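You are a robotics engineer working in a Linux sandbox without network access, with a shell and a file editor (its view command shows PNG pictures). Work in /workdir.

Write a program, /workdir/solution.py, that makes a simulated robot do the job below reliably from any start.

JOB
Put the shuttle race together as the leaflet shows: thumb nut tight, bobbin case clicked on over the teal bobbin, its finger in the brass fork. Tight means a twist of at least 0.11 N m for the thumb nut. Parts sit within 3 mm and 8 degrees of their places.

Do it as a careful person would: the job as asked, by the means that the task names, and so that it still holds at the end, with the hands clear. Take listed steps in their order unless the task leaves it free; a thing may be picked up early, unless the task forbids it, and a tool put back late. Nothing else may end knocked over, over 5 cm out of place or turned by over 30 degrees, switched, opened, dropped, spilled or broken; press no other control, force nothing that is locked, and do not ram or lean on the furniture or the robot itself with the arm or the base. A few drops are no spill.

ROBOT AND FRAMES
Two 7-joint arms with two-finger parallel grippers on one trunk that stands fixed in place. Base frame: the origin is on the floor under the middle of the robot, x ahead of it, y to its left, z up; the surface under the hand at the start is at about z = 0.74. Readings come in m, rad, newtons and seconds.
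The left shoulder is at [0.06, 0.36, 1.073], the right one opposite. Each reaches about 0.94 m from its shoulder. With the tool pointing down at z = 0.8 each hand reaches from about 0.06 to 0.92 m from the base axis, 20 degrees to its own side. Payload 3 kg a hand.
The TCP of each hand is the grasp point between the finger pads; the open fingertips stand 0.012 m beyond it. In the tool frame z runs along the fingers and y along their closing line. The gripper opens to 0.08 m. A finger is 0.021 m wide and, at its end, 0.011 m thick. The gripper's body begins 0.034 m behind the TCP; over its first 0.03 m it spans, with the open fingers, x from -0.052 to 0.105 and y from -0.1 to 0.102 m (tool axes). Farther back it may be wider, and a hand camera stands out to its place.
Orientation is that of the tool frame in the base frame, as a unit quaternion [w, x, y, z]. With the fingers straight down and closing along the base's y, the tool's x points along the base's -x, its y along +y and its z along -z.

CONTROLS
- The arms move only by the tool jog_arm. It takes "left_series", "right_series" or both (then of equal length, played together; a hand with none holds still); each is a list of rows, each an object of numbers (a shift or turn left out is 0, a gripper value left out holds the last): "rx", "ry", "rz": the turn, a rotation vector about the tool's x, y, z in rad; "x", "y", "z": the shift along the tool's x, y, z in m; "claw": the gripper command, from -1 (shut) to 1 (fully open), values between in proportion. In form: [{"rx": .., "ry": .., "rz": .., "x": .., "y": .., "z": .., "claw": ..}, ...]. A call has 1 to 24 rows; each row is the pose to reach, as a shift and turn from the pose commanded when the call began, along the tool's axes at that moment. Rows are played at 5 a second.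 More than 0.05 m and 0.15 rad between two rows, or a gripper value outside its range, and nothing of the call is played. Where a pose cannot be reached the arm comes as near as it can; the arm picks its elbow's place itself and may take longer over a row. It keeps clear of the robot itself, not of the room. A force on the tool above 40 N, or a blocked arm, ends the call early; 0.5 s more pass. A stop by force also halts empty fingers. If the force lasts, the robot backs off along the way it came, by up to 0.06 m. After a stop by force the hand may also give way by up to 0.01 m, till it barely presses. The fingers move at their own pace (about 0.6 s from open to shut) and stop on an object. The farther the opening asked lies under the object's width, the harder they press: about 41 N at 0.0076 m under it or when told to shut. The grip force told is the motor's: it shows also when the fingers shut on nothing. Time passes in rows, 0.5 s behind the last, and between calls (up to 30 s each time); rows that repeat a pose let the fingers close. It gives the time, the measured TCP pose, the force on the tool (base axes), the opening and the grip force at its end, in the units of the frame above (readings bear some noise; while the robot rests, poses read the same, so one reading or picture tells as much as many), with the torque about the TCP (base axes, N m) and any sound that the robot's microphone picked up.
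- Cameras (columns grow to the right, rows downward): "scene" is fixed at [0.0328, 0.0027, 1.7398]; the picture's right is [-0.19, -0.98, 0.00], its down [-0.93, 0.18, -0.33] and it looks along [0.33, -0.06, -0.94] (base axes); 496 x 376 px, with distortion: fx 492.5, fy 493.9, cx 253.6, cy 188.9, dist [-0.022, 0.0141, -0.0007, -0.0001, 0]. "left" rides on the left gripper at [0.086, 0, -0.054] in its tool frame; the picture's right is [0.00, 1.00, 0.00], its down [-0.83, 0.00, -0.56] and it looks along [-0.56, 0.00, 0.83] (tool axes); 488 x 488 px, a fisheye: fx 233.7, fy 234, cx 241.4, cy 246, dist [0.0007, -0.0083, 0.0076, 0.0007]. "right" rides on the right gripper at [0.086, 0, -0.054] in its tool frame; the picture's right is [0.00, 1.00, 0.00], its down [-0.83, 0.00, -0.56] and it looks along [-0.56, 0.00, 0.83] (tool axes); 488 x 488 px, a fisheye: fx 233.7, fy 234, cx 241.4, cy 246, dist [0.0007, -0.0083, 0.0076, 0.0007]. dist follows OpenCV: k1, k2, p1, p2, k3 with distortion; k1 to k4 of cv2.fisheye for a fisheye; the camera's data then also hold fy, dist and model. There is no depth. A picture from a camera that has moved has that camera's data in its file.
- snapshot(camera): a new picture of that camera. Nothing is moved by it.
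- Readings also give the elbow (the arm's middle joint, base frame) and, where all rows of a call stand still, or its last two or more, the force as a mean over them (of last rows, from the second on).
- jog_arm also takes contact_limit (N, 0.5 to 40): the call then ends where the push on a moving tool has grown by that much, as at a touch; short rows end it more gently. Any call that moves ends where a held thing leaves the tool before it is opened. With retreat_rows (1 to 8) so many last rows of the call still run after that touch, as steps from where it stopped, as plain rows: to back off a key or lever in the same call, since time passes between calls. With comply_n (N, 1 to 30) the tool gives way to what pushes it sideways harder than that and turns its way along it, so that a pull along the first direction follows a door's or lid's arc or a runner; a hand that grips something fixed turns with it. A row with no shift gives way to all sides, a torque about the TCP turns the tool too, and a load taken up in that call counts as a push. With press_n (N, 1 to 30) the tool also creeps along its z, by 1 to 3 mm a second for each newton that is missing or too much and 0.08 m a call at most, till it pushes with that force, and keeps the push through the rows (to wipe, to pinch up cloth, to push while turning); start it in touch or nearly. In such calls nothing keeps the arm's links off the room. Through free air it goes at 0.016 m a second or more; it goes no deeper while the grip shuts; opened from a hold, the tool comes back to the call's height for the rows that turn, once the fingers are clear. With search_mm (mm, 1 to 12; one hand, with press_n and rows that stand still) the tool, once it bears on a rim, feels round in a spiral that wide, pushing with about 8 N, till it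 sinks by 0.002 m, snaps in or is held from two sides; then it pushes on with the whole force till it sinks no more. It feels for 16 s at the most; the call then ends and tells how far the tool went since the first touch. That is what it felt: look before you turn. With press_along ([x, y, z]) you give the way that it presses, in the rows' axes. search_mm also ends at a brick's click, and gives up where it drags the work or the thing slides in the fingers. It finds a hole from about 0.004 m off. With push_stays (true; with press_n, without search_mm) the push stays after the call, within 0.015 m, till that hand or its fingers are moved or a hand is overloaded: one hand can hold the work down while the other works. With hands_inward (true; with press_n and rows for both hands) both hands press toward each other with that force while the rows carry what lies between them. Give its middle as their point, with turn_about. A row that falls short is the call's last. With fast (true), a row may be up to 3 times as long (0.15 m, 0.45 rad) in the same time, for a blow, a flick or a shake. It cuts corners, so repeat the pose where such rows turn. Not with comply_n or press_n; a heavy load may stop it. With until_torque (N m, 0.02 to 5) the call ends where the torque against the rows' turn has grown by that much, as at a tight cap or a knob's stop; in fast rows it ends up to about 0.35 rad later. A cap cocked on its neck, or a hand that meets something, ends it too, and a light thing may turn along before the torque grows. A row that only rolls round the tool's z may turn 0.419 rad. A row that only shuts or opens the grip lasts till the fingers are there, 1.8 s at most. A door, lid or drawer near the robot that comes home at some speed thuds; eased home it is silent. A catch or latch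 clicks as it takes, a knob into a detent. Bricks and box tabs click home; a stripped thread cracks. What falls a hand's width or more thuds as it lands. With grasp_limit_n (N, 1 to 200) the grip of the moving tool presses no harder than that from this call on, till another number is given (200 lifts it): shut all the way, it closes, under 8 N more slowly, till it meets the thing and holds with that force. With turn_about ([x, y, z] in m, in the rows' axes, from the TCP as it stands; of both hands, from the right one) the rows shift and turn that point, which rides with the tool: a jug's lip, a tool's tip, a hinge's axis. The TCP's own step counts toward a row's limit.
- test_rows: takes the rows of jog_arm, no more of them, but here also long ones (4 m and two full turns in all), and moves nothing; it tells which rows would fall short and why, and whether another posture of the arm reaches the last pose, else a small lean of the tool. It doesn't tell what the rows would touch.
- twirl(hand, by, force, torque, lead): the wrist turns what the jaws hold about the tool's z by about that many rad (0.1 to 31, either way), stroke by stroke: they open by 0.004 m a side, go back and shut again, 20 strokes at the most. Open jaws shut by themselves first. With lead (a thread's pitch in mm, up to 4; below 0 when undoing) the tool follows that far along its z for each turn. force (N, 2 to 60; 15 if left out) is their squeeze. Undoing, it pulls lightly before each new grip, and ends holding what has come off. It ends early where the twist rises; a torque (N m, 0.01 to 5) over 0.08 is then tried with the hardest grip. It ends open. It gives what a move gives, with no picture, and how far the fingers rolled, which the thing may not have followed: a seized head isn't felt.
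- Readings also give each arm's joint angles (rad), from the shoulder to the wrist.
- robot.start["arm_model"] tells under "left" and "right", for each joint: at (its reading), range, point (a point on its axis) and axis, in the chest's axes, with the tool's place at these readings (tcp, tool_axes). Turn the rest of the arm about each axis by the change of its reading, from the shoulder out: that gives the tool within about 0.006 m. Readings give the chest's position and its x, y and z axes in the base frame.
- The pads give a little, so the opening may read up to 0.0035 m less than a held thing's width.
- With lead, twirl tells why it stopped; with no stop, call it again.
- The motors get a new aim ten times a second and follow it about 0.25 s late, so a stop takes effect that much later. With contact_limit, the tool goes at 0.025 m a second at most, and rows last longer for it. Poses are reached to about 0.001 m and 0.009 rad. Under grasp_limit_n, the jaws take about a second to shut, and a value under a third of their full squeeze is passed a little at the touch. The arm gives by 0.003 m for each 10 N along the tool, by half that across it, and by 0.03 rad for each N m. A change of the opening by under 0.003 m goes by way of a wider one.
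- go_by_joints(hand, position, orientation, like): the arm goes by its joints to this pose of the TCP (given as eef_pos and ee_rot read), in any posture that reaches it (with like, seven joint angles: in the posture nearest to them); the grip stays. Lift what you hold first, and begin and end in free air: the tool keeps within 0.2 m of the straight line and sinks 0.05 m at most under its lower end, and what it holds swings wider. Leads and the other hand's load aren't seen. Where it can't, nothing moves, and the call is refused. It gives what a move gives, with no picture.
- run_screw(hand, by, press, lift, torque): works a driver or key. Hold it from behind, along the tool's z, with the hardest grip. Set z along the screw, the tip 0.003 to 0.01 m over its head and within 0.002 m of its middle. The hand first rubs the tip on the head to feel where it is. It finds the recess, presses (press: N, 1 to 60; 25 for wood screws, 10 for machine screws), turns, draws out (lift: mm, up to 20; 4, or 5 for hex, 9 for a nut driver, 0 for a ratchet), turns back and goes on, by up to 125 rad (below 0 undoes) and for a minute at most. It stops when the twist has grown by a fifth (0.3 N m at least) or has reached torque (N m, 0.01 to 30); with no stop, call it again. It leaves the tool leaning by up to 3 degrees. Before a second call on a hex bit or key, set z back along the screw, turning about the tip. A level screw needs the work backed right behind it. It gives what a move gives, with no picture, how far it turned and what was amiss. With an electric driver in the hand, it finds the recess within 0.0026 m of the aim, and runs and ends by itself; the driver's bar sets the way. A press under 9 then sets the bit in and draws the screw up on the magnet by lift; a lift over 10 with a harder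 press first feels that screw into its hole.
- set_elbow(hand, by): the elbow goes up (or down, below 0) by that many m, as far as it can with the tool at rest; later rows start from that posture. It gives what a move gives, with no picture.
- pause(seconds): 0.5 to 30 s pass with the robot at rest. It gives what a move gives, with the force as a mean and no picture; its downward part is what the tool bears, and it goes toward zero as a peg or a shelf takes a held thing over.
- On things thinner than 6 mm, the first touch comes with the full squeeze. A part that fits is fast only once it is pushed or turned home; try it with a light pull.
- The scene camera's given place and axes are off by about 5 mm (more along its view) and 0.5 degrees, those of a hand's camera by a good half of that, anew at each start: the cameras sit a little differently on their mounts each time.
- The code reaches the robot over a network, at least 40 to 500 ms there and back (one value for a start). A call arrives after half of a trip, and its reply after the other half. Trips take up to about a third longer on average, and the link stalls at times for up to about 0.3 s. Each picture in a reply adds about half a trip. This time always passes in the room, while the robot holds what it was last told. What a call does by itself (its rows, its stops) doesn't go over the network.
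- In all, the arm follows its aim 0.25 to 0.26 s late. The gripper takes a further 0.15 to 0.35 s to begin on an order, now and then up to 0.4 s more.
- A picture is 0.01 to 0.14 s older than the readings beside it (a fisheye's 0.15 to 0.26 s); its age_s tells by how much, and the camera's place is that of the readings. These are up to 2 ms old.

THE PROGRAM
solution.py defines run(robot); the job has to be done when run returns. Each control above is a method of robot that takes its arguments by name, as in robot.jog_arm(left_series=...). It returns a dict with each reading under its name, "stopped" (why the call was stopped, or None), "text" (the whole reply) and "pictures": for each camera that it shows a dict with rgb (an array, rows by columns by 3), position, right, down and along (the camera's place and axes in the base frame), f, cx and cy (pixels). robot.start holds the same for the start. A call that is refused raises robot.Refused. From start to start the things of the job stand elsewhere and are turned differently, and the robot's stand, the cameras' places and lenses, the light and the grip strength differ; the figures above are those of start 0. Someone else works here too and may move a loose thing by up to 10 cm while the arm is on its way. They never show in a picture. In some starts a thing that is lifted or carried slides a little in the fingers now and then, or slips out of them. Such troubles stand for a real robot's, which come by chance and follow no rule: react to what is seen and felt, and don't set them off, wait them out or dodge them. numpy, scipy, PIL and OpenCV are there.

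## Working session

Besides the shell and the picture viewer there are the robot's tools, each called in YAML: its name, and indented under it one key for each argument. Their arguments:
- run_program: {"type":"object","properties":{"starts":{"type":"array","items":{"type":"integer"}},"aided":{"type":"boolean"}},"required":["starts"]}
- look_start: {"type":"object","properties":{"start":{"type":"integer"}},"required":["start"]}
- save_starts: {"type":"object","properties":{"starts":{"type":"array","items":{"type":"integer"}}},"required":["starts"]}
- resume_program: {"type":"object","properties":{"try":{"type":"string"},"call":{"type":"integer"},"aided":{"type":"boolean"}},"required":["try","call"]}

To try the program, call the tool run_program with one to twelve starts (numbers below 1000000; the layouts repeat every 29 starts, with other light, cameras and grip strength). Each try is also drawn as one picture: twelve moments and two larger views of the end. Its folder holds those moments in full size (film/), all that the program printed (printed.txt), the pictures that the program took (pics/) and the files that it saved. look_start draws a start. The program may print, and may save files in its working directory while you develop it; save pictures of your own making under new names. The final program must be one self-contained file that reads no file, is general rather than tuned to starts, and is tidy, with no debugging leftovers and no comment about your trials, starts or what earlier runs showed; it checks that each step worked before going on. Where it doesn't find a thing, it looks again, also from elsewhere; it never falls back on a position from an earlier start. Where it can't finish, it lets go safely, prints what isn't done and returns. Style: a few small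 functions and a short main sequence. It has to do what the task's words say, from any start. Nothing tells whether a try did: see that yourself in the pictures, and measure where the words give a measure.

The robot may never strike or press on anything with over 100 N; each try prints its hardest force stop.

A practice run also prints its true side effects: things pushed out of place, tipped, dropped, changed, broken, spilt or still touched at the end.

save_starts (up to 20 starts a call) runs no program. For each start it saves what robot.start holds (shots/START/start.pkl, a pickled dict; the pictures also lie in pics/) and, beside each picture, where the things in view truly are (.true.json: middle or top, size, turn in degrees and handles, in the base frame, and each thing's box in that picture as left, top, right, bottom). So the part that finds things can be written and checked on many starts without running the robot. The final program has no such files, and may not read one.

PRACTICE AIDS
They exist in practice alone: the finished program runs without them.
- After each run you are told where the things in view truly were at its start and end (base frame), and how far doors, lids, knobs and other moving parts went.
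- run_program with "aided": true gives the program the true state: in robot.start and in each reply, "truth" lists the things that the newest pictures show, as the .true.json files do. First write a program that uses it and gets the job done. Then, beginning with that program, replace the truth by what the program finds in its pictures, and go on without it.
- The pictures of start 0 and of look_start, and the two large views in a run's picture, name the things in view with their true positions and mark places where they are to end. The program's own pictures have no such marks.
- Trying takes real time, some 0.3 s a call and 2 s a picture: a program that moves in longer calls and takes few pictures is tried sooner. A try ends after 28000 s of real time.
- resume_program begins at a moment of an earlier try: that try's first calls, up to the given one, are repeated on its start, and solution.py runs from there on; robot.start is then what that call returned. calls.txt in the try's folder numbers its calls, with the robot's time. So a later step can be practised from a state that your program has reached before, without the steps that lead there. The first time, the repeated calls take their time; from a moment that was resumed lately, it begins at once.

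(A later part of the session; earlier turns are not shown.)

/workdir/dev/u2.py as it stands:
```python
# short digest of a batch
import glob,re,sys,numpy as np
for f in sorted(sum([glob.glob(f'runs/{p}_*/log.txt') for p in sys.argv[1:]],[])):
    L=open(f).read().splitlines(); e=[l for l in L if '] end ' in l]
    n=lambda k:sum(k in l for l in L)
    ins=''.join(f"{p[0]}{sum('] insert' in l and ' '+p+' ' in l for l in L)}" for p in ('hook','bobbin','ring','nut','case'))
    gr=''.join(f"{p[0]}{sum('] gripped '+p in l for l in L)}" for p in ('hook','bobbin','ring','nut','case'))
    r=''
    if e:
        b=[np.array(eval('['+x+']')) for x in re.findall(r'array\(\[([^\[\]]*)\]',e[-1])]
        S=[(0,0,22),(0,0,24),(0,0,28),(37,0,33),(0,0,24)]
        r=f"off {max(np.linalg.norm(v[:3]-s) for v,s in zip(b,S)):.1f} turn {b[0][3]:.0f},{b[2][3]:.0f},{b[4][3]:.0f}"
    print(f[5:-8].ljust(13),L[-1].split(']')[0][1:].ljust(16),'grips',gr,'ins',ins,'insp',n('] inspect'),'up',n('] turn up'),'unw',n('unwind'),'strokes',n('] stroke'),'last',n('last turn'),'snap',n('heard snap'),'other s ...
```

run_program:
  starts: [192,193,194,195,196,197,198,199,200,201,202,203]
  aided: true

```text
start 192: the program ran to its end; ended at 664 s after 317 calls; force stops 0; side effects: none; picture: runs/065_start192/film.png
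truly, at the start (base frame, m): shuttle race middle [0.412, 0.064, 0.761], turned -96.0 degrees; shuttle hook middle [0.591, -0.088, 0.749], turned 180.0 degrees; teal bobbin middle [0.398, -0.219, 0.746], turned -73.0 degrees; race ring middle [0.539, -0.385, 0.755], turned -110.0 degrees; thumb nut middle [0.631, -0.278, 0.748], turned -170.0 degrees; bobbin case middle [0.445, -0.073, 0.749], turned -11.0 degrees; shuttle parts tray middle [0.525, -0.26, 0.747], turned -90.0 degrees; yellow t-shirt middle [0.756, 0.299, 0.777]; leaflet middle [0.816, -0.121, 0.873], turned -84.0 degrees; green long-sleeved top middle [0.753, -0.503, 0.769]
truly, at the end (base frame, m): shuttle race middle [0.411, 0.063, 0.761], turned -96.0 degrees; shuttle hook middle [0.415, 0.063, 0.771], turned -99.0 degrees; teal bobbin middle [0.412, 0.063, 0.77], turned -57.0 degrees; race ring middle [0.411, 0.063, 0.774], turned -96.0 degrees; thumb nut middle [0.407, 0.026, 0.781], turned -152.0 degrees; bobbin case middle [0.418, 0.063, 0.773], turned -95.0 degrees
The shuttle race is together.

start 193: the program ran to its end; ended at 1618 s after 771 calls; force stops 0; side effects: none; picture: runs/065_start193/film.png
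truly, at the start (base frame, m): shuttle race middle [0.406, 0.115, 0.761], turned -95.0 degrees; shuttle hook middle [0.318, 0.058, 0.749], turned 52.0 degrees; teal bobbin middle [0.368, -0.363, 0.746], turned 31.0 degrees; race ring middle [0.264, -0.216, 0.746], turned 65.0 degrees; thumb nut middle [0.552, -0.149, 0.748], turned -68.0 degrees; bobbin case middle [0.364, -0.235, 0.755], turned 73.0 degrees; shuttle parts tray middle [0.4, -0.203, 0.747], turned -94.0 degrees; leaflet middle [0.716, -0.087, 0.873], turned -95.0 degrees; green long-sleeved top middle [0.653, -0.453, 0.769]; yellow t-shirt middle [0.656, 0.35, 0.777]
truly, at the end (base frame, m): shuttle race middle [0.489, 0.07, 0.761], turned -92.0 degrees; shuttle hook middle [0.493, 0.07, 0.771], turned -93.0 degrees; race ring middle [0.489, 0.07, 0.774], turned -92.0 degrees; thumb nut middle [0.488, 0.033, 0.781], turned -14.0 degrees; bobbin case middle [0.496, 0.07, 0.773], turned -91.0 degrees
Looking again: the hook does not go in.
Looking again: stopped in row 3 (right hand): the held thing left the tool; the commanded pose is now the measured one.
Looking again: stopped in row 7 (right hand): the held thing left the tool; the commanded pose is now the measured one.
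Looking again: stopped in row 15 (right hand): the held thing left the tool; the commanded pose is now the measured one.
Looking again: a finger met something beside the bobbin.
Looking again: stopped in row 6 (left hand): the held thing left the tool; the commanded pose is now the measured one.
The shuttle race is together.

start 194: the program ran to its end; ended at 781 s after 430 calls; force stops 0; side effects: none; picture: runs/065_start194/film.png
truly, at the start (base frame, m): shuttle race middle [0.477, 0.111, 0.761], turned 99.0 degrees; shuttle hook middle [0.547, -0.144, 0.749], turned -12.0 degrees; teal bobbin middle [0.315, -0.093, 0.746], turned 18.0 degrees; race ring middle [0.455, -0.038, 0.76], turned 68.0 degrees; thumb nut middle [0.47, -0.178, 0.754], turned 87.0 degrees; bobbin case middle [0.3, -0.041, 0.749], turned -164.0 degrees; green long-sleeved top middle [0.653, -0.353, 0.769]; shuttle parts tray middle [0.432, -0.108, 0.747], turned -93.0 degrees; leaflet middle [0.707, 0.05, 0.873], turned -85.0 degrees; yellow t-shirt middle [0.656, 0.449, 0.777]
truly, at the end (base frame, m): shuttle race middle [0.476, 0.111, 0.761], turned 101.0 degrees; shuttle hook middle [0.473, 0.11, 0.771], turned 100.0 degrees; teal bobbin middle [0.476, 0.111, 0.77], turned 49.0 degrees; race ring middle [0.476, 0.11, 0.774], turned 100.0 degrees; thumb nut middle [0.469, 0.147, 0.781], turned 98.0 degrees; bobbin case middle [0.47, 0.11, 0.773], turned 100.0 degrees
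Looking again: stopped in row 6 (right hand): the held thing left the tool; the commanded pose is now the measured one.
Looking again: stopped in row 2 (right hand): the held thing left the tool; the commanded pose is now the measured one.
The shuttle race is together.

start 195: the program ran to its end; ended at 877 s after 465 calls; force stops 0; side effects: none; picture: runs/065_start195/film.png
truly, at the start (base frame, m): shuttle race middle [0.572, 0.211, 0.761], turned -148.0 degrees; shuttle hook middle [0.709, -0.095, 0.749], turned -34.0 degrees; teal bobbin middle [0.594, -0.255, 0.752], turned -96.0 degrees; race ring middle [0.528, -0.152, 0.752], turned -34.0 degrees; thumb nut middle [0.613, -0.032, 0.748], turned -136.0 degrees; bobbin case middle [0.511, -0.331, 0.749], turned 119.0 degrees; yellow t-shirt middle [0.806, 0.4, 0.777]; shuttle parts tray middle [0.575, -0.16, 0.747], turned -90.0 degrees; green long-sleeved top middle [0.803, -0.403, 0.769]; leaflet middle [0.873, -0.033, 0.873], turned -91.0 degrees
truly, at the end (base frame, m): shuttle race middle [0.572, 0.211, 0.761], turned -149.0 degrees; shuttle hook middle [0.574, 0.208, 0.771], turned -151.0 degrees; race ring middle [0.572, 0.211, 0.774], turned -149.0 degrees; thumb nut middle [0.54, 0.192, 0.781], turned -136.0 degrees; bobbin case middle [0.575, 0.206, 0.773], turned -148.0 degrees
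Looking again: stopped in row 8 (left hand): the held thing left the tool; the commanded pose is now the measured one.
Looking again: stopped in row 20 (left hand): the held thing left the tool; the commanded pose is now the measured one.
The shuttle race is together.

start 196: the program ran to its end; ended at 656 s after 324 calls; force stops 0; side effects: none; picture: runs/065_start196/film.png
truly, at the start (base frame, m): shuttle race middle [0.482, 0.139, 0.761], turned 85.0 degrees; shuttle hook middle [0.345, -0.084, 0.749], turned 95.0 degrees; teal bobbin middle [0.344, -0.183, 0.746], turned 138.0 degrees; race ring middle [0.359, 0.007, 0.746], turned 150.0 degrees; thumb nut middle [0.526, -0.122, 0.754], turned -47.0 degrees; bobbin case middle [0.488, -0.056, 0.755], turned -43.0 degrees; green long-sleeved top middle [0.703, -0.353, 0.769]; shuttle parts tray middle [0.486, -0.14, 0.747], turned -87.0 degrees; leaflet middle [0.716, 0.062, 0.873], turned -90.0 degrees; yellow t-shirt middle [0.706, 0.45, 0.777]
truly, at the end (base frame, m): shuttle race middle [0.482, 0.14, 0.761], turned 86.0 degrees; shuttle hook middle [0.479, 0.14, 0.771], turned 87.0 degrees; race ring middle [0.481, 0.14, 0.774], turned 86.0 degrees; thumb nut middle [0.484, 0.177, 0.781], turned -39.0 degrees; bobbin case middle [0.476, 0.14, 0.773], turned 87.0 degrees
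The shuttle race is together.

start 197: the program ran to its end; ended at 710 s after 391 calls; force stops 0; side effects: none; picture: runs/065_start197/film.png
truly, at the start (base frame, m): shuttle race middle [0.486, 0.189, 0.761], turned -21.0 degrees; shuttle hook middle [0.299, -0.08, 0.749], turned -156.0 degrees; teal bobbin middle [0.357, -0.178, 0.752], turned -179.0 degrees; race ring middle [0.462, -0.015, 0.759], turned 41.0 degrees; thumb nut middle [0.55, -0.183, 0.748], turned -45.0 degrees; bobbin case middle [0.291, 0.0, 0.749], turned -111.0 degrees; green long-sleeved top middle [0.653, -0.353, 0.769]; yellow t-shirt middle [0.656, 0.45, 0.777]; leaflet middle [0.721, 0.021, 0.873], turned -79.0 degrees; shuttle parts tray middle [0.425, -0.11, 0.747], turned -90.0 degrees
truly, at the end (base frame, m): shuttle race middle [0.485, 0.19, 0.761], turned -21.0 degrees; shuttle hook middle [0.487, 0.193, 0.771], turned -24.0 degrees; race ring middle [0.485, 0.19, 0.774], turned -21.0 degrees; thumb nut middle [0.52, 0.176, 0.781], turned -42.0 degrees; bobbin case middle [0.487, 0.195, 0.773], turned -20.0 degrees
Looking again: stopped in row 6 (left hand): the held thing left the tool; the commanded pose is now the measured one.
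Looking again: stopped in row 8 (left hand): the held thing left the tool; the commanded pose is now the measured one.
The shuttle race is together.

start 198: the program ran to its end; ended at 624 s after 337 calls; force stops 0; side effects: none; picture: runs/065_start198/film.png
truly, at the start (base frame, m): shuttle race middle [0.61, -0.026, 0.761], turned -54.0 degrees; shuttle hook middle [0.511, -0.164, 0.755], turned 11.0 degrees; teal bobbin middle [0.702, -0.108, 0.746], turned 162.0 degrees; race ring middle [0.415, -0.228, 0.746], turned 79.0 degrees; thumb nut middle [0.487, 0.073, 0.748], turned -27.0 degrees; bobbin case middle [0.718, -0.296, 0.749], turned -38.0 degrees; shuttle parts tray middle [0.541, -0.232, 0.747], turned -92.0 degrees; leaflet middle [0.863, -0.101, 0.873], turned -90.0 degrees; yellow t-shirt middle [0.806, 0.3, 0.777]; green long-sleeved top middle [0.803, -0.503, 0.769]
truly, at the end (base frame, m): shuttle race middle [0.61, -0.026, 0.761], turned -55.0 degrees; shuttle hook middle [0.613, -0.025, 0.771], turned -55.0 degrees; teal bobbin middle [0.61, -0.027, 0.77], turned 178.0 degrees; race ring middle [0.61, -0.026, 0.774], turned -55.0 degrees; thumb nut middle [0.631, -0.056, 0.781], turned -65.0 degrees; bobbin case middle [0.615, -0.023, 0.773], turned -54.0 degrees
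Looking again: stopped in row 10 (right hand): the held thing left the tool; the commanded pose is now the measured one.
The shuttle race is together.

start 199: the program ran to its end; ended at 592 s after 319 calls; force stops 0; side effects: none; picture: runs/065_start199/film.png
truly, at the start (base frame, m): shuttle race middle [0.479, 0.125, 0.761], turned 95.0 degrees; shuttle hook middle [0.428, -0.33, 0.749], turned 45.0 degrees; teal bobbin middle [0.634, 0.038, 0.746], turned -170.0 degrees; race ring middle [0.447, -0.05, 0.757], turned 170.0 degrees; thumb nut middle [0.395, -0.174, 0.748], turned 86.0 degrees; bobbin case middle [0.392, -0.229, 0.749], turned -71.0 degrees; shuttle parts tray middle [0.525, -0.16, 0.747], turned -90.0 degrees; green long-sleeved top middle [0.753, -0.403, 0.769]; leaflet middle [0.793, 0.059, 0.873], turned -94.0 degrees; yellow t-shirt middle [0.756, 0.4, 0.777]
truly, at the end (base frame, m): shuttle race middle [0.48, 0.125, 0.761], turned 95.0 degrees; shuttle hook middle [0.477, 0.125, 0.771], turned 94.0 degrees; teal bobbin middle [0.48, 0.125, 0.77], turned -156.0 degrees; race ring middle [0.48, 0.125, 0.774], turned 95.0 degrees; thumb nut middle [0.476, 0.162, 0.781], turned 91.0 degrees; bobbin case middle [0.474, 0.125, 0.773], turned 95.0 degrees
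The shuttle race is together.

start 200: the program ran to its end; ended at 718 s after 367 calls; force stops 0; side effects: none; picture: runs/065_start200/film.png
truly, at the start (base frame, m): shuttle race middle [0.557, 0.085, 0.761], turned -109.0 degrees; shuttle hook middle [0.455, -0.002, 0.749], turned -43.0 degrees; teal bobbin middle [0.666, -0.029, 0.746], turned -55.0 degrees; race ring middle [0.676, -0.182, 0.756], turned 18.0 degrees; thumb nut middle [0.651, -0.392, 0.748], turned -54.0 degrees; bobbin case middle [0.548, -0.078, 0.749], turned 59.0 degrees; shuttle parts tray middle [0.575, -0.21, 0.747], turned -90.0 degrees; leaflet middle [0.866, 0.015, 0.873], turned -97.0 degrees; green long-sleeved top middle [0.803, -0.453, 0.769]; yellow t-shirt middle [0.806, 0.35, 0.777]
truly, at the end (base frame, m): shuttle race middle [0.557, 0.084, 0.761], turned -109.0 degrees; shuttle hook middle [0.561, 0.083, 0.771], turned -111.0 degrees; teal bobbin middle [0.557, 0.084, 0.77], turned -53.0 degrees; race ring middle [0.557, 0.084, 0.774], turned -108.0 degrees; thumb nut middle [0.545, 0.049, 0.781], turned -41.0 degrees; bobbin case middle [0.563, 0.082, 0.773], turned -109.0 degrees
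The shuttle race is together.

start 201: the program ran to its end; ended at 883 s after 420 calls; force stops 0; side effects: none; picture: runs/065_start201/film.png
truly, at the start (base frame, m): shuttle race middle [0.347, 0.208, 0.761], turned 74.0 degrees; shuttle hook middle [0.307, -0.248, 0.749], turned 13.0 degrees; teal bobbin middle [0.356, 0.032, 0.746], turned 105.0 degrees; race ring middle [0.392, -0.062, 0.756], turned -95.0 degrees; thumb nut middle [0.313, -0.006, 0.748], turned 32.0 degrees; bobbin case middle [0.4, -0.316, 0.749], turned 90.0 degrees; yellow t-shirt middle [0.656, 0.4, 0.777]; leaflet middle [0.671, -0.014, 0.873], turned -96.0 degrees; shuttle parts tray middle [0.428, -0.148, 0.747], turned -90.0 degrees
truly, at the end (base frame, m): shuttle race middle [0.39, 0.248, 0.761], turned 75.0 degrees; shuttle hook middle [0.387, 0.249, 0.771], turned 77.0 degrees; teal bobbin middle [0.39, 0.248, 0.77], turned 129.0 degrees; race ring middle [0.389, 0.248, 0.774], turned 75.0 degrees; thumb nut middle [0.399, 0.284, 0.781], turned 15.0 degrees; bobbin case middle [0.384, 0.249, 0.773], turned 75.0 degrees
Looking again: stopped in row 3 (right hand): the held thing left the tool; the commanded pose is now the measured one.
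The shuttle race is together.

start 202: the program ran to its end; ended at 634 s after 311 calls; force stops 0; side effects: none; picture: runs/065_start202/film.png
truly, at the start (base frame, m): shuttle race middle [0.471, 0.304, 0.761], turned 179.0 degrees; shuttle hook middle [0.5, 0.1, 0.749], turned 177.0 degrees; teal bobbin middle [0.402, 0.211, 0.746], turned 91.0 degrees; race ring middle [0.342, 0.021, 0.757], turned 57.0 degrees; thumb nut middle [0.346, 0.139, 0.748], turned 64.0 degrees; bobbin case middle [0.36, -0.143, 0.755], turned -38.0 degrees; leaflet middle [0.709, 0.089, 0.873], turned -92.0 degrees; shuttle parts tray middle [0.425, -0.06, 0.747], turned -90.0 degrees; yellow t-shirt middle [0.656, 0.5, 0.777]; green long-sleeved top middle [0.653, -0.303, 0.769]
truly, at the end (base frame, m): shuttle race middle [0.471, 0.303, 0.761], turned 179.0 degrees; shuttle hook middle [0.471, 0.3, 0.771], turned -179.0 degrees; race ring middle [0.471, 0.303, 0.774], turned 179.0 degrees; thumb nut middle [0.434, 0.304, 0.781], turned 78.0 degrees; bobbin case middle [0.471, 0.297, 0.773], turned 179.0 degrees
The shuttle race is together.

start 203: the program ran to its end; ended at 714 s after 361 calls; force stops 0; side effects: none; picture: runs/065_start203/film.png
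truly, at the start (base frame, m): shuttle race middle [0.485, 0.091, 0.761], turned 89.0 degrees; shuttle hook middle [0.309, -0.269, 0.749], turned -90.0 degrees; teal bobbin middle [0.332, -0.028, 0.746], turned 93.0 degrees; race ring middle [0.453, -0.161, 0.757], turned 71.0 degrees; thumb nut middle [0.317, -0.113, 0.748], turned -129.0 degrees; bobbin case middle [0.373, -0.096, 0.749], turned -127.0 degrees; leaflet middle [0.683, -0.118, 0.873], turned -90.0 degrees; yellow t-shirt middle [0.656, 0.3, 0.777]; shuttle parts tray middle [0.424, -0.268, 0.747], turned -88.0 degrees; green long-sleeved top middle [0.653, -0.503, 0.769]
truly, at the end (base frame, m): shuttle race middle [0.485, 0.091, 0.761], turned 90.0 degrees; shuttle hook middle [0.482, 0.091, 0.771], turned 87.0 degrees; race ring middle [0.485, 0.092, 0.774], turned 90.0 degrees; thumb nut middle [0.485, 0.128, 0.781], turned -121.0 degrees; bobbin case middle [0.48, 0.091, 0.773], turned 91.0 degrees
Looking again: the hook is no longer there.
The shuttle race is together.
```

```bash
cd /workdir; python3 dev/u2.py 065
```

```text
065_start192  57 c317 664s     grips h1b1r1n1c1 ins h1b1r1n1c1 insp 12 up 0 unw 0 strokes 12 last 1 snap 1 other sounds 0 off 1.3 turn -3,-0,1 |
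065_start193  151 c771 1618s   grips h4b3r1n4c1 ins h11b1r1n1c6 insp 38 up 4 unw 0 strokes 12 last 1 snap 1 other sounds 0 off 1.2 turn -1,0,1 | the hook does not go in.; stopped in row 3 (right hand): t; stopped in row 7 (right hand): t; stopped in row 15 (right hand): ; a finger met something beside th; stopped in row 6 (left hand): th;
065_start194  80 c430 781s     grips h1b1r1n1c5 ins h2b1r2n1c1 insp 18 up 2 unw 0 strokes 12 last 1 snap 1 other sounds 0 off 1.0 turn -1,-1,-1 | stopped in row 6 (right hand): t; stopped in row 2 (right hand): t;
065_start195  83 c465 877s     grips h2b2r3n1c2 ins h5b1r1n3c1 insp 17 up 1 unw 0 strokes 12 last 1 snap 1 other sounds 0 off 0.3 turn -2,-0,1 | stopped in row 8 (left hand): th; stopped in row 20 (left hand): t;
065_start196  60 c324 656s     grips h1b1r1n1c1 ins h1b1r1n1c1 insp 13 up 0 unw 0 strokes 12 last 1 snap 1 other sounds 0 off 1.0 turn 1,-0,1 |
065_start197  71 c391 710s     grips h1b2r1n1c2 ins h5b2r1n1c2 insp 14 up 0 unw 0 strokes 12 last 1 snap 1 other sounds 0 off 1.4 turn -3,-0,1 | stopped in row 6 (left hand): th; stopped in row 8 (left hand): th;
065_start198  62 c337 624s     grips h1b1r1n1c2 ins h1b1r1n2c1 insp 13 up 0 unw 0 strokes 12 last 1 snap 1 other sounds 0 off 1.1 turn 0,0,1 | stopped in row 10 (right hand): ;
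065_start199  57 c319 592s     grips h1b1r1n1c1 ins h1b1r1n1c1 insp 12 up 0 unw 0 strokes 12 last 1 snap 1 other sounds 0 off 0.8 turn -1,0,0 |
065_start200  65 c367 718s     grips h1b1r1n1c1 ins h2b1r1n5c4 insp 12 up 0 unw 0 strokes 12 last 1 snap 1 other sounds 0 off 0.6 turn -2,1,0 |
065_start201  74 c420 883s     grips h1b1r1n1c5 ins h1b1r1n1c2 insp 16 up 3 unw 0 strokes 12 last 1 snap 1 other sounds 0 off 1.0 turn 2,0,0 | stopped in row 3 (right hand): t;
065_start202  57 c311 634s     grips h1b1r1n1c1 ins h1b1r1n1c1 insp 12 up 0 unw 0 strokes 12 last 1 snap 1 other sounds 0 off 0.7 turn 2,-0,-0 |
065_start203  66 c361 714s     grips h1b1r1n1c1 ins h2b1r1n1c3 insp 14 up 0 unw 0 strokes 12 last 1 snap 1 other sounds 0 off 1.0 turn -3,0,1 | the hook is no longer there.;
```

```bash
cd /workdir; ls; ls dev | head -80; ls runs | tail -5; wc -l dev/c*.py solution.py
```

```text
data
dev
dev_backup_050
dev_backup_054
dev_backup_057
dev_backup_060
pics
runs
shots
solution.py
start0
view
X.pkl
alt.py
build.py
c1_shapes.py
c2_vision.py
c3_search.py
c4_hand.py
c5_look.py
c6_steps.py
col.py
collect.py
dbg.py
ds.pkl
ds.py
ed.py
exp1.py
exp2.py
exp20.py
exp21.py
exp22.py
exp23.py
exp24.py
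exp25.py
exp3.py
exp4.py
exp48.py
exp5.py
exp50.py
exp55.py
exp56.py
expT.py
final_v1.py
final_v2.py
fit0.py
g1.py
g2.py
g3.py
geo.py
h1.py
j.py
k1.py
k10.py
k11.py
k2.py
k3.py
k4.py
k5.py
k6.py
k7.py
k8.py
k9.py
layouts.txt
leaf.py
lib0.py
measure.py
mos.py
old
parts.py
parts2.py
r2.pkl
r2.py
r3.py
r4.py
r5.py
r6.py
r7.py
r8.py
refit.py
s1.py
s2.py
s3.py
s4.py
s5.py
seat.pkl
sheet.py
t.py
t1.py
t10.py
t11.py
t12.py
065_start199
065_start200
065_start201
065_start202
065_start203
   191 dev/c1_shapes.py
   131 dev/c2_vision.py
   168 dev/c3_search.py
   188 dev/c4_hand.py
   271 dev/c5_look.py
   350 dev/c6_steps.py
     8 dev/col.py
    98 dev/collect.py
  1326 solution.py
  2731 total
```

```bash
cd /workdir; grep -v "follow\|elbow" runs/065_start193/log.txt | cut -c1-170 | head -150
```

```text
[8 c29 42s] tray 0.35 [ -5.5   3.5  -0.  179.8   0.    0. ]
[9 c33 59s] race right 0.52 [-4.   1.   2.5 -0.2  0.4  0. ]
[10 c36 63s] race right 0.64 [-4.1 -2.   3.4 -0.3  0.3  0. ]
[10 c38 69s]   SHORT right [410.9  80.7 821.3] 73.66 [ 0.77  0.46  0.12  2.17 -0.1   0.52 -2.  ] : row 1
[11 c41 72s] race right 0.67 [ 3.2 -3.8  3.3 -0.3  0.3  0. ]
[12 c45 77s] mount [-2.84  1.19  4.52] [-3.14  0.18  4.22 -0.48  0.23 -0.26] 0.55 [ 0.3 -0.2 -0.   0.   0.   0. ]
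[13 c50 90s] race left 0.58 [-0.3  1.2 -1.4 -0.3  0.2  0. ]
[14 c54 96s] race left 0.62 [-1.4  0.2 -1.8 -0.4  0.2  0. ]
[14 c56 102s]   SHORT left [563.1  72.2 820.6] 75.69 [ 1.02  0.56 -0.48  2.09  0.46  0.59  0.23] : row 1
[15 c58 103s] race left 0.57 [ 1.  -1.5 -1.7 -0.3  0.3  0. ]
[15 c60 106s]   SHORT left [490.2  69.  821.2] 70.13 [ 0.79  0.38 -0.18  2.32  0.15  0.46  0.33] : row 1
[16 c63 109s] mount [ 1.57  0.57 -1.58] [ 1.69  0.37 -1.78 -0.12  0.1  -0.2 ] 0.5 [ 0.5  0.1 -0.  -0.1  0.   0. ]
[16 c63 109s] tray 0.48 [ -6.2   0.5  -0.  179.9   0.    0. ]
[16 c63 109s] stock ('hook', array([-0.9, -0.2])) ('bobbin', array([-0.6,  0.9])) ('ring', array([-1.9,  1.1])) ('nut', array([1.6, 1. ])) ('case', array([-1.4,  1.4]))
[18 c69 132s] inspect left hook [(0.73, 0)] [-0.   0.  -0.   1.5  0.   0. ]
[18 c69 132s] located hook [-0.   0.1 -0.   1.4  0.   0. ]
[18 c69 132s] sits hook [  20.41 -167.97  -22.    145.44    0.  ] ('true', array([  20.2, -167.4,    0. ,  144. ]), 0)
[18 c69 132s] grip right hook [  0.    6.1  18.5 180. ] 17.4 cost 1.65 0.01 roll 129.78 lean 0.0
[19 c75 149s] hover hook 0.35 [-0.03 -0.23  0.08  0.05  0.07 -3.28]
[20 c81 158s] in hand hook 0.35 [ 0.74  0.53 -0.88  0.68  0.78  1.26] 16.4 [0.8 0.6 0.8 0.1 1.  0. ]
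[20 c81 158s] gripped hook short 0.1 width 16.4 17.4 20.4
[20 c84 171s]   SHORT right [495.7  69.  809.7] -1.66 [ 1.11  0.62 -0.34  1.96  0.33  0.62 -0.97] : row 1
[21 c87 173s] in hand hook 0.43 [-0.69  0.5   0.13 -0.03  2.84  2.9 ] 16.4 [-0.5 -1.9  2.7 -1.7  3.   3. ]
[21 c90 177s] insert right hook [0. 0.] above 7.8 base [-0.49  0.21 29.8   0.14] tips 36.6 ('true', array([-2.2, -0.8, 28. , -1. ]), 2)
[21 c90 177s]   ALT hook 1.0 -1.78 1.8 0.51 -1.7 1.65 0.84 -0.89 0.82 0.03 -0.07 -0.03 -1.0 7.8
[22 c93 180s] in hand hook 0.44 [-0.65  0.49  0.12  0.13  2.43  2.98] 16.4 [-0.1 -1.7  2.1 -1.8  2.6  2. ]
[22 c96 185s] insert right hook [-0.07  0.07] above 8.0 base [-0.22  0.42 30.    0.08] tips 36.8 ('true', array([-2.2,  0.2, 28. , -1. ]), 2)
[22 c96 185s]   ALT hook 0.4 -1.98 2.0 -0.02 -1.8 1.85 0.31 -0.98 1.02 0.23 0.01 -0.03 -1.0 8.0
[23 c99 188s] in hand hook 0.47 [-0.66  0.58  0.23  0.39  2.48  3.13] 16.4 [ 0.2 -1.6  1.6 -2.1  2.5  2. ]
[23 c102 193s] insert right hook [ 0.02 -0.2 ] above 7.5 base [-0.41 -0.05 29.5  -0.03] tips 36.3 ('true', array([-1.2, -0.8, 28. , -1. ]), 2)
[23 c102 193s]   ALT hook 0.7 -0.81 1.5 0.28 -0.62 1.21 0.62 0.2 0.38 -0.0 -0.03 -0.04 -1.0 7.5
[24 c105 196s] in hand hook 0.45 [-0.57  0.58  0.26 -0.09  2.41  2.81] 16.4 [-0.1 -1.3  1.2 -1.8  2.4  2. ]
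[24 c109 202s] insert right hook [0.18 0.24] above 7.5 base [ 0.05  0.35 29.5  -0.04] tips 36.3 ('true', array([-1.2,  0.2, 28. , -1. ]), 0)
[24 c109 202s]   ALT hook 0.2 -1.21 1.5 -0.38 -1.11 1.23 -0.05 -0.29 0.4 0.11 0.05 -0.04 -1.0 7.5
[25 c112 205s] in hand hook 0.43 [-0.33  0.6   0.17  0.14  1.12  2.78] 16.4 [-0.1 -1.3  1.3 -1.7  1.2  0. ]
[25 c115 210s] insert right hook [-0.39 -0.07] above 7.48 base [-0.74  0.91 29.48 -0.05] tips 36.3 ('true', array([-2.2,  0.2, 28. , -1. ]), 0)
[25 c115 210s]   ALT hook 0.75 -1.51 1.48 0.24 -1.24 1.28 0.58 -0.4 0.47 0.07 -0.03 -0.04 -1.0 7.48
[26 c118 213s] in hand hook 0.45 [-0.33  0.58  0.21  0.15  0.79  2.89] 16.4 [-0.1 -0.9  1.1 -1.9  0.8  0. ]
[26 c121 218s] insert right hook [ 0.42 -0.27] above 7.1 base [-0.11 -0.19 29.1  -0.05] tips 35.9 ('true', array([-1.2, -0.8, 28. , -1. ]), 0)
[26 c121 218s]   ALT hook 0.7 -1.01 1.1 0.22 -0.62 0.86 0.56 0.23 0.06 0.14 0.06 -0.04 -1.0 7.1
[27 c124 221s] in hand hook 0.46 [-0.37  0.54  0.24 -0.01  0.82  2.82] 16.4 [-0.5 -1.3  1.  -1.8  0.8  0. ]
[27 c127 226s] insert right hook [-0.16  0.58] above 7.6 base [-0.46  0.08 29.6  -0.08] tips 36.4 ('true', array([-2.2,  0.2, 28. , -1. ]), 0)
[27 c127 226s]   ALT hook -0.1 -1.61 1.6 -0.6 -1.2 1.35 -0.26 -0.35 0.54 0.06 0.12 -0.04 -1.0 7.6
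[28 c130 229s] in hand hook 0.45 [-0.29  0.59  0.23  0.31  0.58  2.82] 16.4 [-0.3 -0.9  1.6 -1.8  0.7  0. ]
[28 c133 234s] insert right hook [-0.32 -0.62] above 6.88 base [-0.11 -0.18 28.88 -0.02] tips 35.7 ('true', array([-1.2, -0.8, 27. , -1. ]), 0)
[28 c133 234s]   ALT hook 0.65 -1.11 1.88 0.22 -0.7 1.61 0.56 0.15 0.81 0.08 -0.03 -0.04 -1.0 6.88
[29 c136 237s] in hand hook 0.46 [-0.34  0.52  0.28  0.28  0.66  3.17] 16.4 [ 0.4 -1.   0.7 -3.1  0.7  0. ]
[29 c139 242s] insert right hook [0.75 0.27] above 6.5 base [ 0.43  0.45 28.5  -0.02] tips 35.3 ('true', array([-1.1,  0.2, 27. ,  0. ]), 0)
[29 c139 242s]   ALT hook 0.4 -1.55 1.5 0.03 -1.07 1.18 0.38 -0.23 0.38 0.22 0.03 -0.04 -1.0 6.5
[30 c142 245s] in hand hook 0.47 [-0.36  0.49  0.29  0.19  0.59  3.04] 16.4 [-0.2 -0.7  0.9 -3.   0.6  0. ]
[30 c145 250s] insert right hook [-0.83  0.34] above 7.18 base [-0.77 -0.1  29.18 -0.03] tips 36.0 ('true', array([-2.2, -0.8, 28. , -1. ]), 1)
[30 c145 250s]   ALT hook 0.75 -1.31 1.18 0.39 -0.81 0.87 0.73 0.03 0.07 0.08 0.11 -0.04 -1.0 7.18
[30 c145 250s] PRINT Looking again: the hook does not go in.
[32 c158 277s] inspect right hook [(0.83, 1)] [-0.4 -0.2  0.7  1.2  0.8  0. ]
[32 c158 277s] located hook [-0.4 -0.2  0.7  1.2  0.6  0. ]
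[32 c158 277s] sits hook [-187.11  -81.42  -21.28   18.16    0.6 ] ('true', array([-187.3,  -81.2,    0. ,   17. ]), 0)
[32 c158 277s] grip right hook [  0.    6.1  18.5 180. ] 17.4 cost 0.01 0.01 roll 1.3 lean 0.0
[33 c162 284s] hover hook 0.43 [ 0.19  0.07  0.11  0.04  0.05 -4.12]
[34 c168 293s] in hand hook 0.34 [ 0.84  0.33 -0.91 -0.12 -0.59  1.75] 16.5 [ 0.2 -0.8  1.7 -0.5  0.6  1. ]
[34 c168 293s] gripped hook short 0.03 width 16.5 17.4 19.8
[34 c170 297s]   jog stopped in row 3 (right hand): the held thing left the tool; the commanded pose is now the measured one [-168.95   73.02   29.57   -0.21    0.34  -16
[34 c170 297s] PRINT Looking again: stopped in row 3 (right hand): the held thing left the tool; the commanded pose is now the measured one.
[36 c179 307s] inspect right hook [(0.83, 0)] [-0.4  0.7  0.  -2.6  0.   0. ]
[36 c179 307s] located hook [-0.4  0.6  0.   1.6  0.   0. ]
[36 c179 307s] sits hook [-177.35  -85.01  -21.99   25.54    0.  ] ('true', array([-176.7,  -84.7,    0. ,   24. ]), 0)
[36 c179 307s] grip right hook [  0.    6.1  18.5 180. ] 17.4 cost 0.04 0.01 roll 8.75 lean 0.0
[37 c183 313s] hover hook 0.42 [ 0.2   0.08  0.25  0.15  0.06 -3.98]
[38 c189 322s] in hand hook 0.34 [ 1.15  0.38 -0.9   0.4  -0.41  1.28] 16.4 [ 0.6 -0.3  0.9 -0.7  0.6  1. ]
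[38 c189 322s] gripped hook short 0.5 width 16.4 17.4 20.6
[38 c191 329s]   jog stopped in row 7 (right hand): the held thing left the tool; the commanded pose is now the measured one [-90.47  43.31  13.32   0.11   0.15 -12.66] {
[38 c191 329s] PRINT Looking again: stopped in row 7 (right hand): the held thing left the tool; the commanded pose is now the measured one.
[40 c201 340s] inspect right hook [(0.8, 0)] [-0.3  0.1  0.   1.5  0.   0. ]
[40 c201 340s] located hook [-0.3  0.1  0.   1.6  0.   0. ]
[40 c201 340s] sits hook [-101.35  -55.94  -22.     18.71    0.  ] ('true', array([-101.2,  -55.2,    0. ,   17. ]), 0)
[40 c201 340s] grip right hook [  0.    6.1  18.5 180. ] 17.4 cost 0.04 0.01 roll 7.22 lean 0.0
[41 c205 346s] hover hook 0.46 [ 0.03 -0.06  0.16 -0.03  0.12 -4.05]
[42 c211 355s] in hand hook 0.36 [ 1.14  0.41 -1.35 -0.17 -0.53  3.27] 16.6 [ 0.5 -0.6  1.4 -1.6  0.6  0. ]
[42 c211 355s] gripped hook short -0.1 width 16.6 17.4 18.2
[43 c215 364s] in hand hook 0.46 [ 0.79  0.6  -0.8   0.4   0.69  4.27] 16.6 [ 0.5 -0.1  0.9 -3.4  0.7  1. ]
[43 c218 371s] insert right hook [0. 0.] above 0.12 base [-0.26  0.26 22.12 -0.22] tips 28.6 ('true', array([-0.2,  0.2, 22. , -1. ]), 1)
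[43 c218 371s]   ALT hook 0.07 0.13 0.12 -0.39 -0.42 0.88 0.08 0.15 -0.5 0.06 0.07 -0.03 -1.0 0.12
[45 c227 381s] inspect right hook [(0.57, 0), (0.57, 0), (0.57, 0), (0.57, 0), (0.57, 0)] [-0.1  0.2  0.   1.2  0.   0. ]
[45 c227 381s] located hook [-0.1  0.1  0.  -3.   0.   0. ]
[45 c227 381s] sits hook [-0.27 -0.15 -0.   -4.05  0.  ] ('true', array([-0.2,  0.2, 22. , -1. ]), 0)
[45 c229 403s]   SHORT right [ 404.8 -308.6  810. ] 1.19 [ 0.65  0.1  -0.44  2.87  0.26  0.18 -0.99] : row 1
[46 c233 408s]   SHORT right [ 376.8 -359.3  810.3] -30.31 [ 0.68  0.04 -0.61  2.96  0.21  0.14 -0.41] : row 1
[47 c235 409s] inspect right bobbin [(0.7, 0)] [-0.4 -0.4  0.  -0.   0.   0. ]
[47 c235 409s] located bobbin [-0.4 -0.4  0.  -0.   0.   0. ]
[47 c235 409s] sits bobbin [ 437.39 -106.62  -23.72   93.45    0.  ] ('true', array([ 437. , -105.8,    0. ,  123. ]), 0)
[47 c235 409s] grip right bobbin [-0. -0. 15. 40.] 20.2 cost 6.28 0.0 roll -2.91 lean 0.0
[48 c239 415s] hover bobbin 0.61 [ 0.51  0.79 -0.07 -0.01 -0.04  0.01]
[49 c245 423s] in hand bobbin 0.58 [-0.77  0.41 -0.09 -0.24 -0.09 -0.01] 19.3 [ 0.   0.3  0.1 -0.   0.3  0. ]
[49 c245 423s] gripped bobbin short -0.3 width 19.3 20.2 19.6
[49 c247 436s]   jog stopped in row 15 (right hand): the held thing left the tool; the commanded pose is now the measured one [194.93  47.36  31.3   -0.18   0.06  20.72] 
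[49 c247 436s] PRINT Looking again: stopped in row 15 (right hand): the held thing left the tool; the commanded pose is now the measured one.
[51 c255 445s] inspect right bobbin [(0.33, 0), (0.51, 94), (0.54, 81), (0.55, 81), (0.55, 99)] [-7.  -0.2 15.   0.  99.4 90. ]
[53 c263 461s] inspect right bobbin [(0.56, 86), (0.56, 86), (0.58, 86), (0.59, 86), (0.59, 86)] [-5.7  0.1 13.3 -0.  85.8 90. ]
[53 c263 461s] located bobbin [-5.7  0.1 13.3 -0.  85.8 90. ]
[53 c263 461s] sits bobbin [226.79 -77.22  -8.46 125.08  85.8 ] ('true', array([226.6, -71.1,   2. , 180. ]), 90)
[53 c263 461s] turn up bobbin 16.06 [ -1.05   5.42  15.23 101.4  -85.19  55.97] 20.85 5.8 tilts 28.0 52.0
[54 c267 475s] hover bobbin 0.39 [0.21 0.11 0.03 0.46 0.23 0.  ]
[54 c268 478s] PRINT Looking again: a finger met something beside the bobbin.
[56 c275 485s] inspect right bobbin [(0.53, 92), (0.55, 89), (0.55, 89), (0.55, 89), (0.55, 89)] [ 5.1 -0.5 12.6  0.  88.7 90. ]
[56 c275 485s] located bobbin [ 5.1 -0.5 12.6  0.  88.7 90. ]
[56 c275 485s] sits bobbin [226.95 -66.36  -9.07  -1.2   88.72] ('true', array([226.6, -71.1,   2. , 180. ]), 90)
[56 c275 485s] turn up bobbin 16.22 [ -0.32   5.23  11.92  81.24 -79.79  62.03] 20.38 22.72 tilts 14.0 52.0
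[57 c280 503s] hover bobbin 0.64 [-0.2   0.77 -0.09  0.1   0.05 -0.01]
[58 c286 512s] in hand bobbin 0.58 [-1.05  0.66 -0.55 -0.1  -1.01 -0.38] 19.6 [ 6.1  0.4 13.6  0.  89.7 90. ]
[58 c286 512s] gripped bobbin short 1.19 width 19.6 20.38 20.5
[58 c290 523s]   SHORT right [378.8 -18.1 771.5] 42.97 [ 1.34  0.59 -0.26  2.23 -0.93  0.94 -0.46] : row 1
[60 c299 537s] inspect right bobbin [(0.8, 2)] [ 0.3  0.1  1.9 -0.   2.   0. ]
[60 c299 537s] located bobbin [ 0.3  0.1  1.9 -0.   2.   0. ]
[60 c299 537s] sits bobbin [  91.79 -107.89  -21.76  136.08    2.04] ('true', array([  91.8, -107.9,    0. ,  -61. ]), 0)
[60 c299 537s] grip right bobbin [-0. -0. 15. 50.] 20.2 cost 0.01 0.0 roll 2.11 lean 0.0
[61 c303 543s] hover bobbin 0.47 [-0.78  0.45 -0.21  0.07  0.12  0.  ]
[62 c309 552s] in hand bobbin 0.48 [-1.85  0.36  2.16  0.52  1.44  0.  ] 18.9 [-1.   1.7 -0.2 -0.   0.5  0. ]
[62 c309 552s] gripped bobbin short -0.04 width 18.9 20.2 17.1
[63 c313 562s] in hand bobbin 0.59 [-1.32  0.71  3.6   0.36  1.96  0.  ] 18.9 [-0.3  0.8  0.1 -0.   2.   2. ]
[63 c317 569s] insert right bobbin [0. 0.] above 0.1 base [  0.63   0.4   34.12 129.93] tips 37.1 ('true', array([  0.,   0.,  30., -70.]), 2)
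[63 c317 569s]   ALT bobbin 0.18 -0.56 4.13 -0.39 0.27 0.53 -0.22 -1.19 2.7 -0.2 0.08 -0.03 -1.0 0.1
[65 c325 578s] inspect right bobbin [(0.64, 0)] [ 0.3  0.3 -0.3  0.   0.   0. ]
[65 c325 578s] located bobbin [ 0.3  0.3 -0.3  0.   0.   0. ]
[65 c325 578s] sits bobbin [-0.39  0.01  0.    0.07  0.  ] ('true', array([  0.,   0.,  24., -71.]), 0)
[67 c333 598s] inspect left ring [(0.85, 0)] [-0.3  0.6  0.   0.2  0.   0. ]
[67 c333 598s] located ring [-0.3  0.6  0.   0.2  0.   0. ]
[67 c333 598s] sits ring [ 292.93 -215.64  -28.01  157.17    0.  ] ('true', array([ 293.7, -214.9,    0. ,  157. ]), 0)
[67 c333 598s] grip left ring [ 0.  24.8 17.9 90. ] 13.8 cost 0.44 0.37 roll -87.58 lean 0.0
[67 c335 608s]   SHORT left [ 239.6 -205.4  781.4] -87.44 [ 1.02  0.62  0.23  2.03 -0.27  0.52 -2.13] : row 1
[68 c337 609s] hover ring 0.65 [-0.25  0.18  0.26  0.24 -0.3   0.11]
[69 c343 618s] in hand ring 0.59 [-0.04  0.45 -0.93  0.37 -0.36  0.03] 13.2 [-0.6 -0.6  0.8  0.2  0.5  0. ]
[69 c343 618s] gripped ring short 0.6 width 13.2 13.8 22.0
[69 c347 639s]   SHORT left [514.5  68.9 810.7] 75.46 [ 1.    0.47 -0.4   2.24  0.39  0.49  0.26] : row 1
[70 c349 640s] in hand ring 0.49 [ 0.22  0.46 -0.84  0.26 -0.33  0.22] 13.2 [ 0.   0.   0.8 -0.4  0.6  0. ]
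[70 c352 648s] insert left ring [0. 0.] above -3.8 base [-0.45  0.13 27.72 -0.14] tips 34.2 ('true', array([-1., -0., 28.,  0.]), 0)
[70 c352 648s]   ALT ring 0.54 -0.45 -0.28 0.44 0.04 0.41 0.27 -0.31 -0.36 0.39 0.1 -1.0 0.04 -3.8
[72 c360 657s] inspect left ring [(0.92, 0)] [0.5 0.7 0.  0.4 0.  0. ]
[72 c360 657s] located ring [0.5 0.7 0.  0.4 0.  0. ]
[72 c360 657s] sits ring [-0.6  -0.29  0.    0.47  0.  ] ('true', array([ 0.,  0., 28.,  0.]), 0)
[74 c366 669s] inspect left nut [(0.81, 3)] [-0.7  0.4  0.7  0.   3.1  0. ]
[74 c366 669s] located nut [-0.7  0.4  0.7  0.   3.1  0. ]
[74 c366 669s] sits nut [179.36  69.32 -31.84  92.36   3.11] ('true', array([216.7,  70.6,   0. ,  24. ]), 0)
[74 c366 669s] grip left nut [ -0.    0.   15.5 -20. ] 19.4 cost 0.36 0.0 roll 71.29 lean 0.0
[75 c370 676s] hover nut 0.57 [-0.52  0.26 -0.02  0.1  -0.31 -0.  ]
[76 c376 685s] in hand nut 0.46 [ 0.09  0.59 -0.19  0.22 -0.32 -0.01] 18.7 [-0.6 -0.4  0.8  0.   3.3  1. ]
[76 c376 685s] gripped nut short -0.06 width 18.7 19.4 20.7
[76 c378 691s]   jog stopped in row 6 (left hand): the held thing left the tool; the commanded pose is now the measured one [-57.08 -95.54  31.86   1.83   0.31   4.57] {'
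[76 c378 691s] PRINT Looking again: stopped in row 6 (left hand): the held thing left the tool; the commanded pose is now the measured one.
[78 c391 722s] inspect left nut [(0.02, 0), (0.02, 0), (0.02, 0), (0.02, 0), (0.02, 0)] [-92.4 346.2   2.5   0.    0.2  90. ]
[80 c399 744s]   SHORT left [584.2 419.5 861.3] 20.33 [-0.    0.29 -0.11  2.3   0.06  0.55 -0.47] : row 1
[81 c401 745s] inspect left nut [(0.31, 0), (0.39, 93), (0.41, 102), (0.42, 102), (0.42, 102)] [ 29.5 514.2  14.4  -0.  102.   90. ]
```

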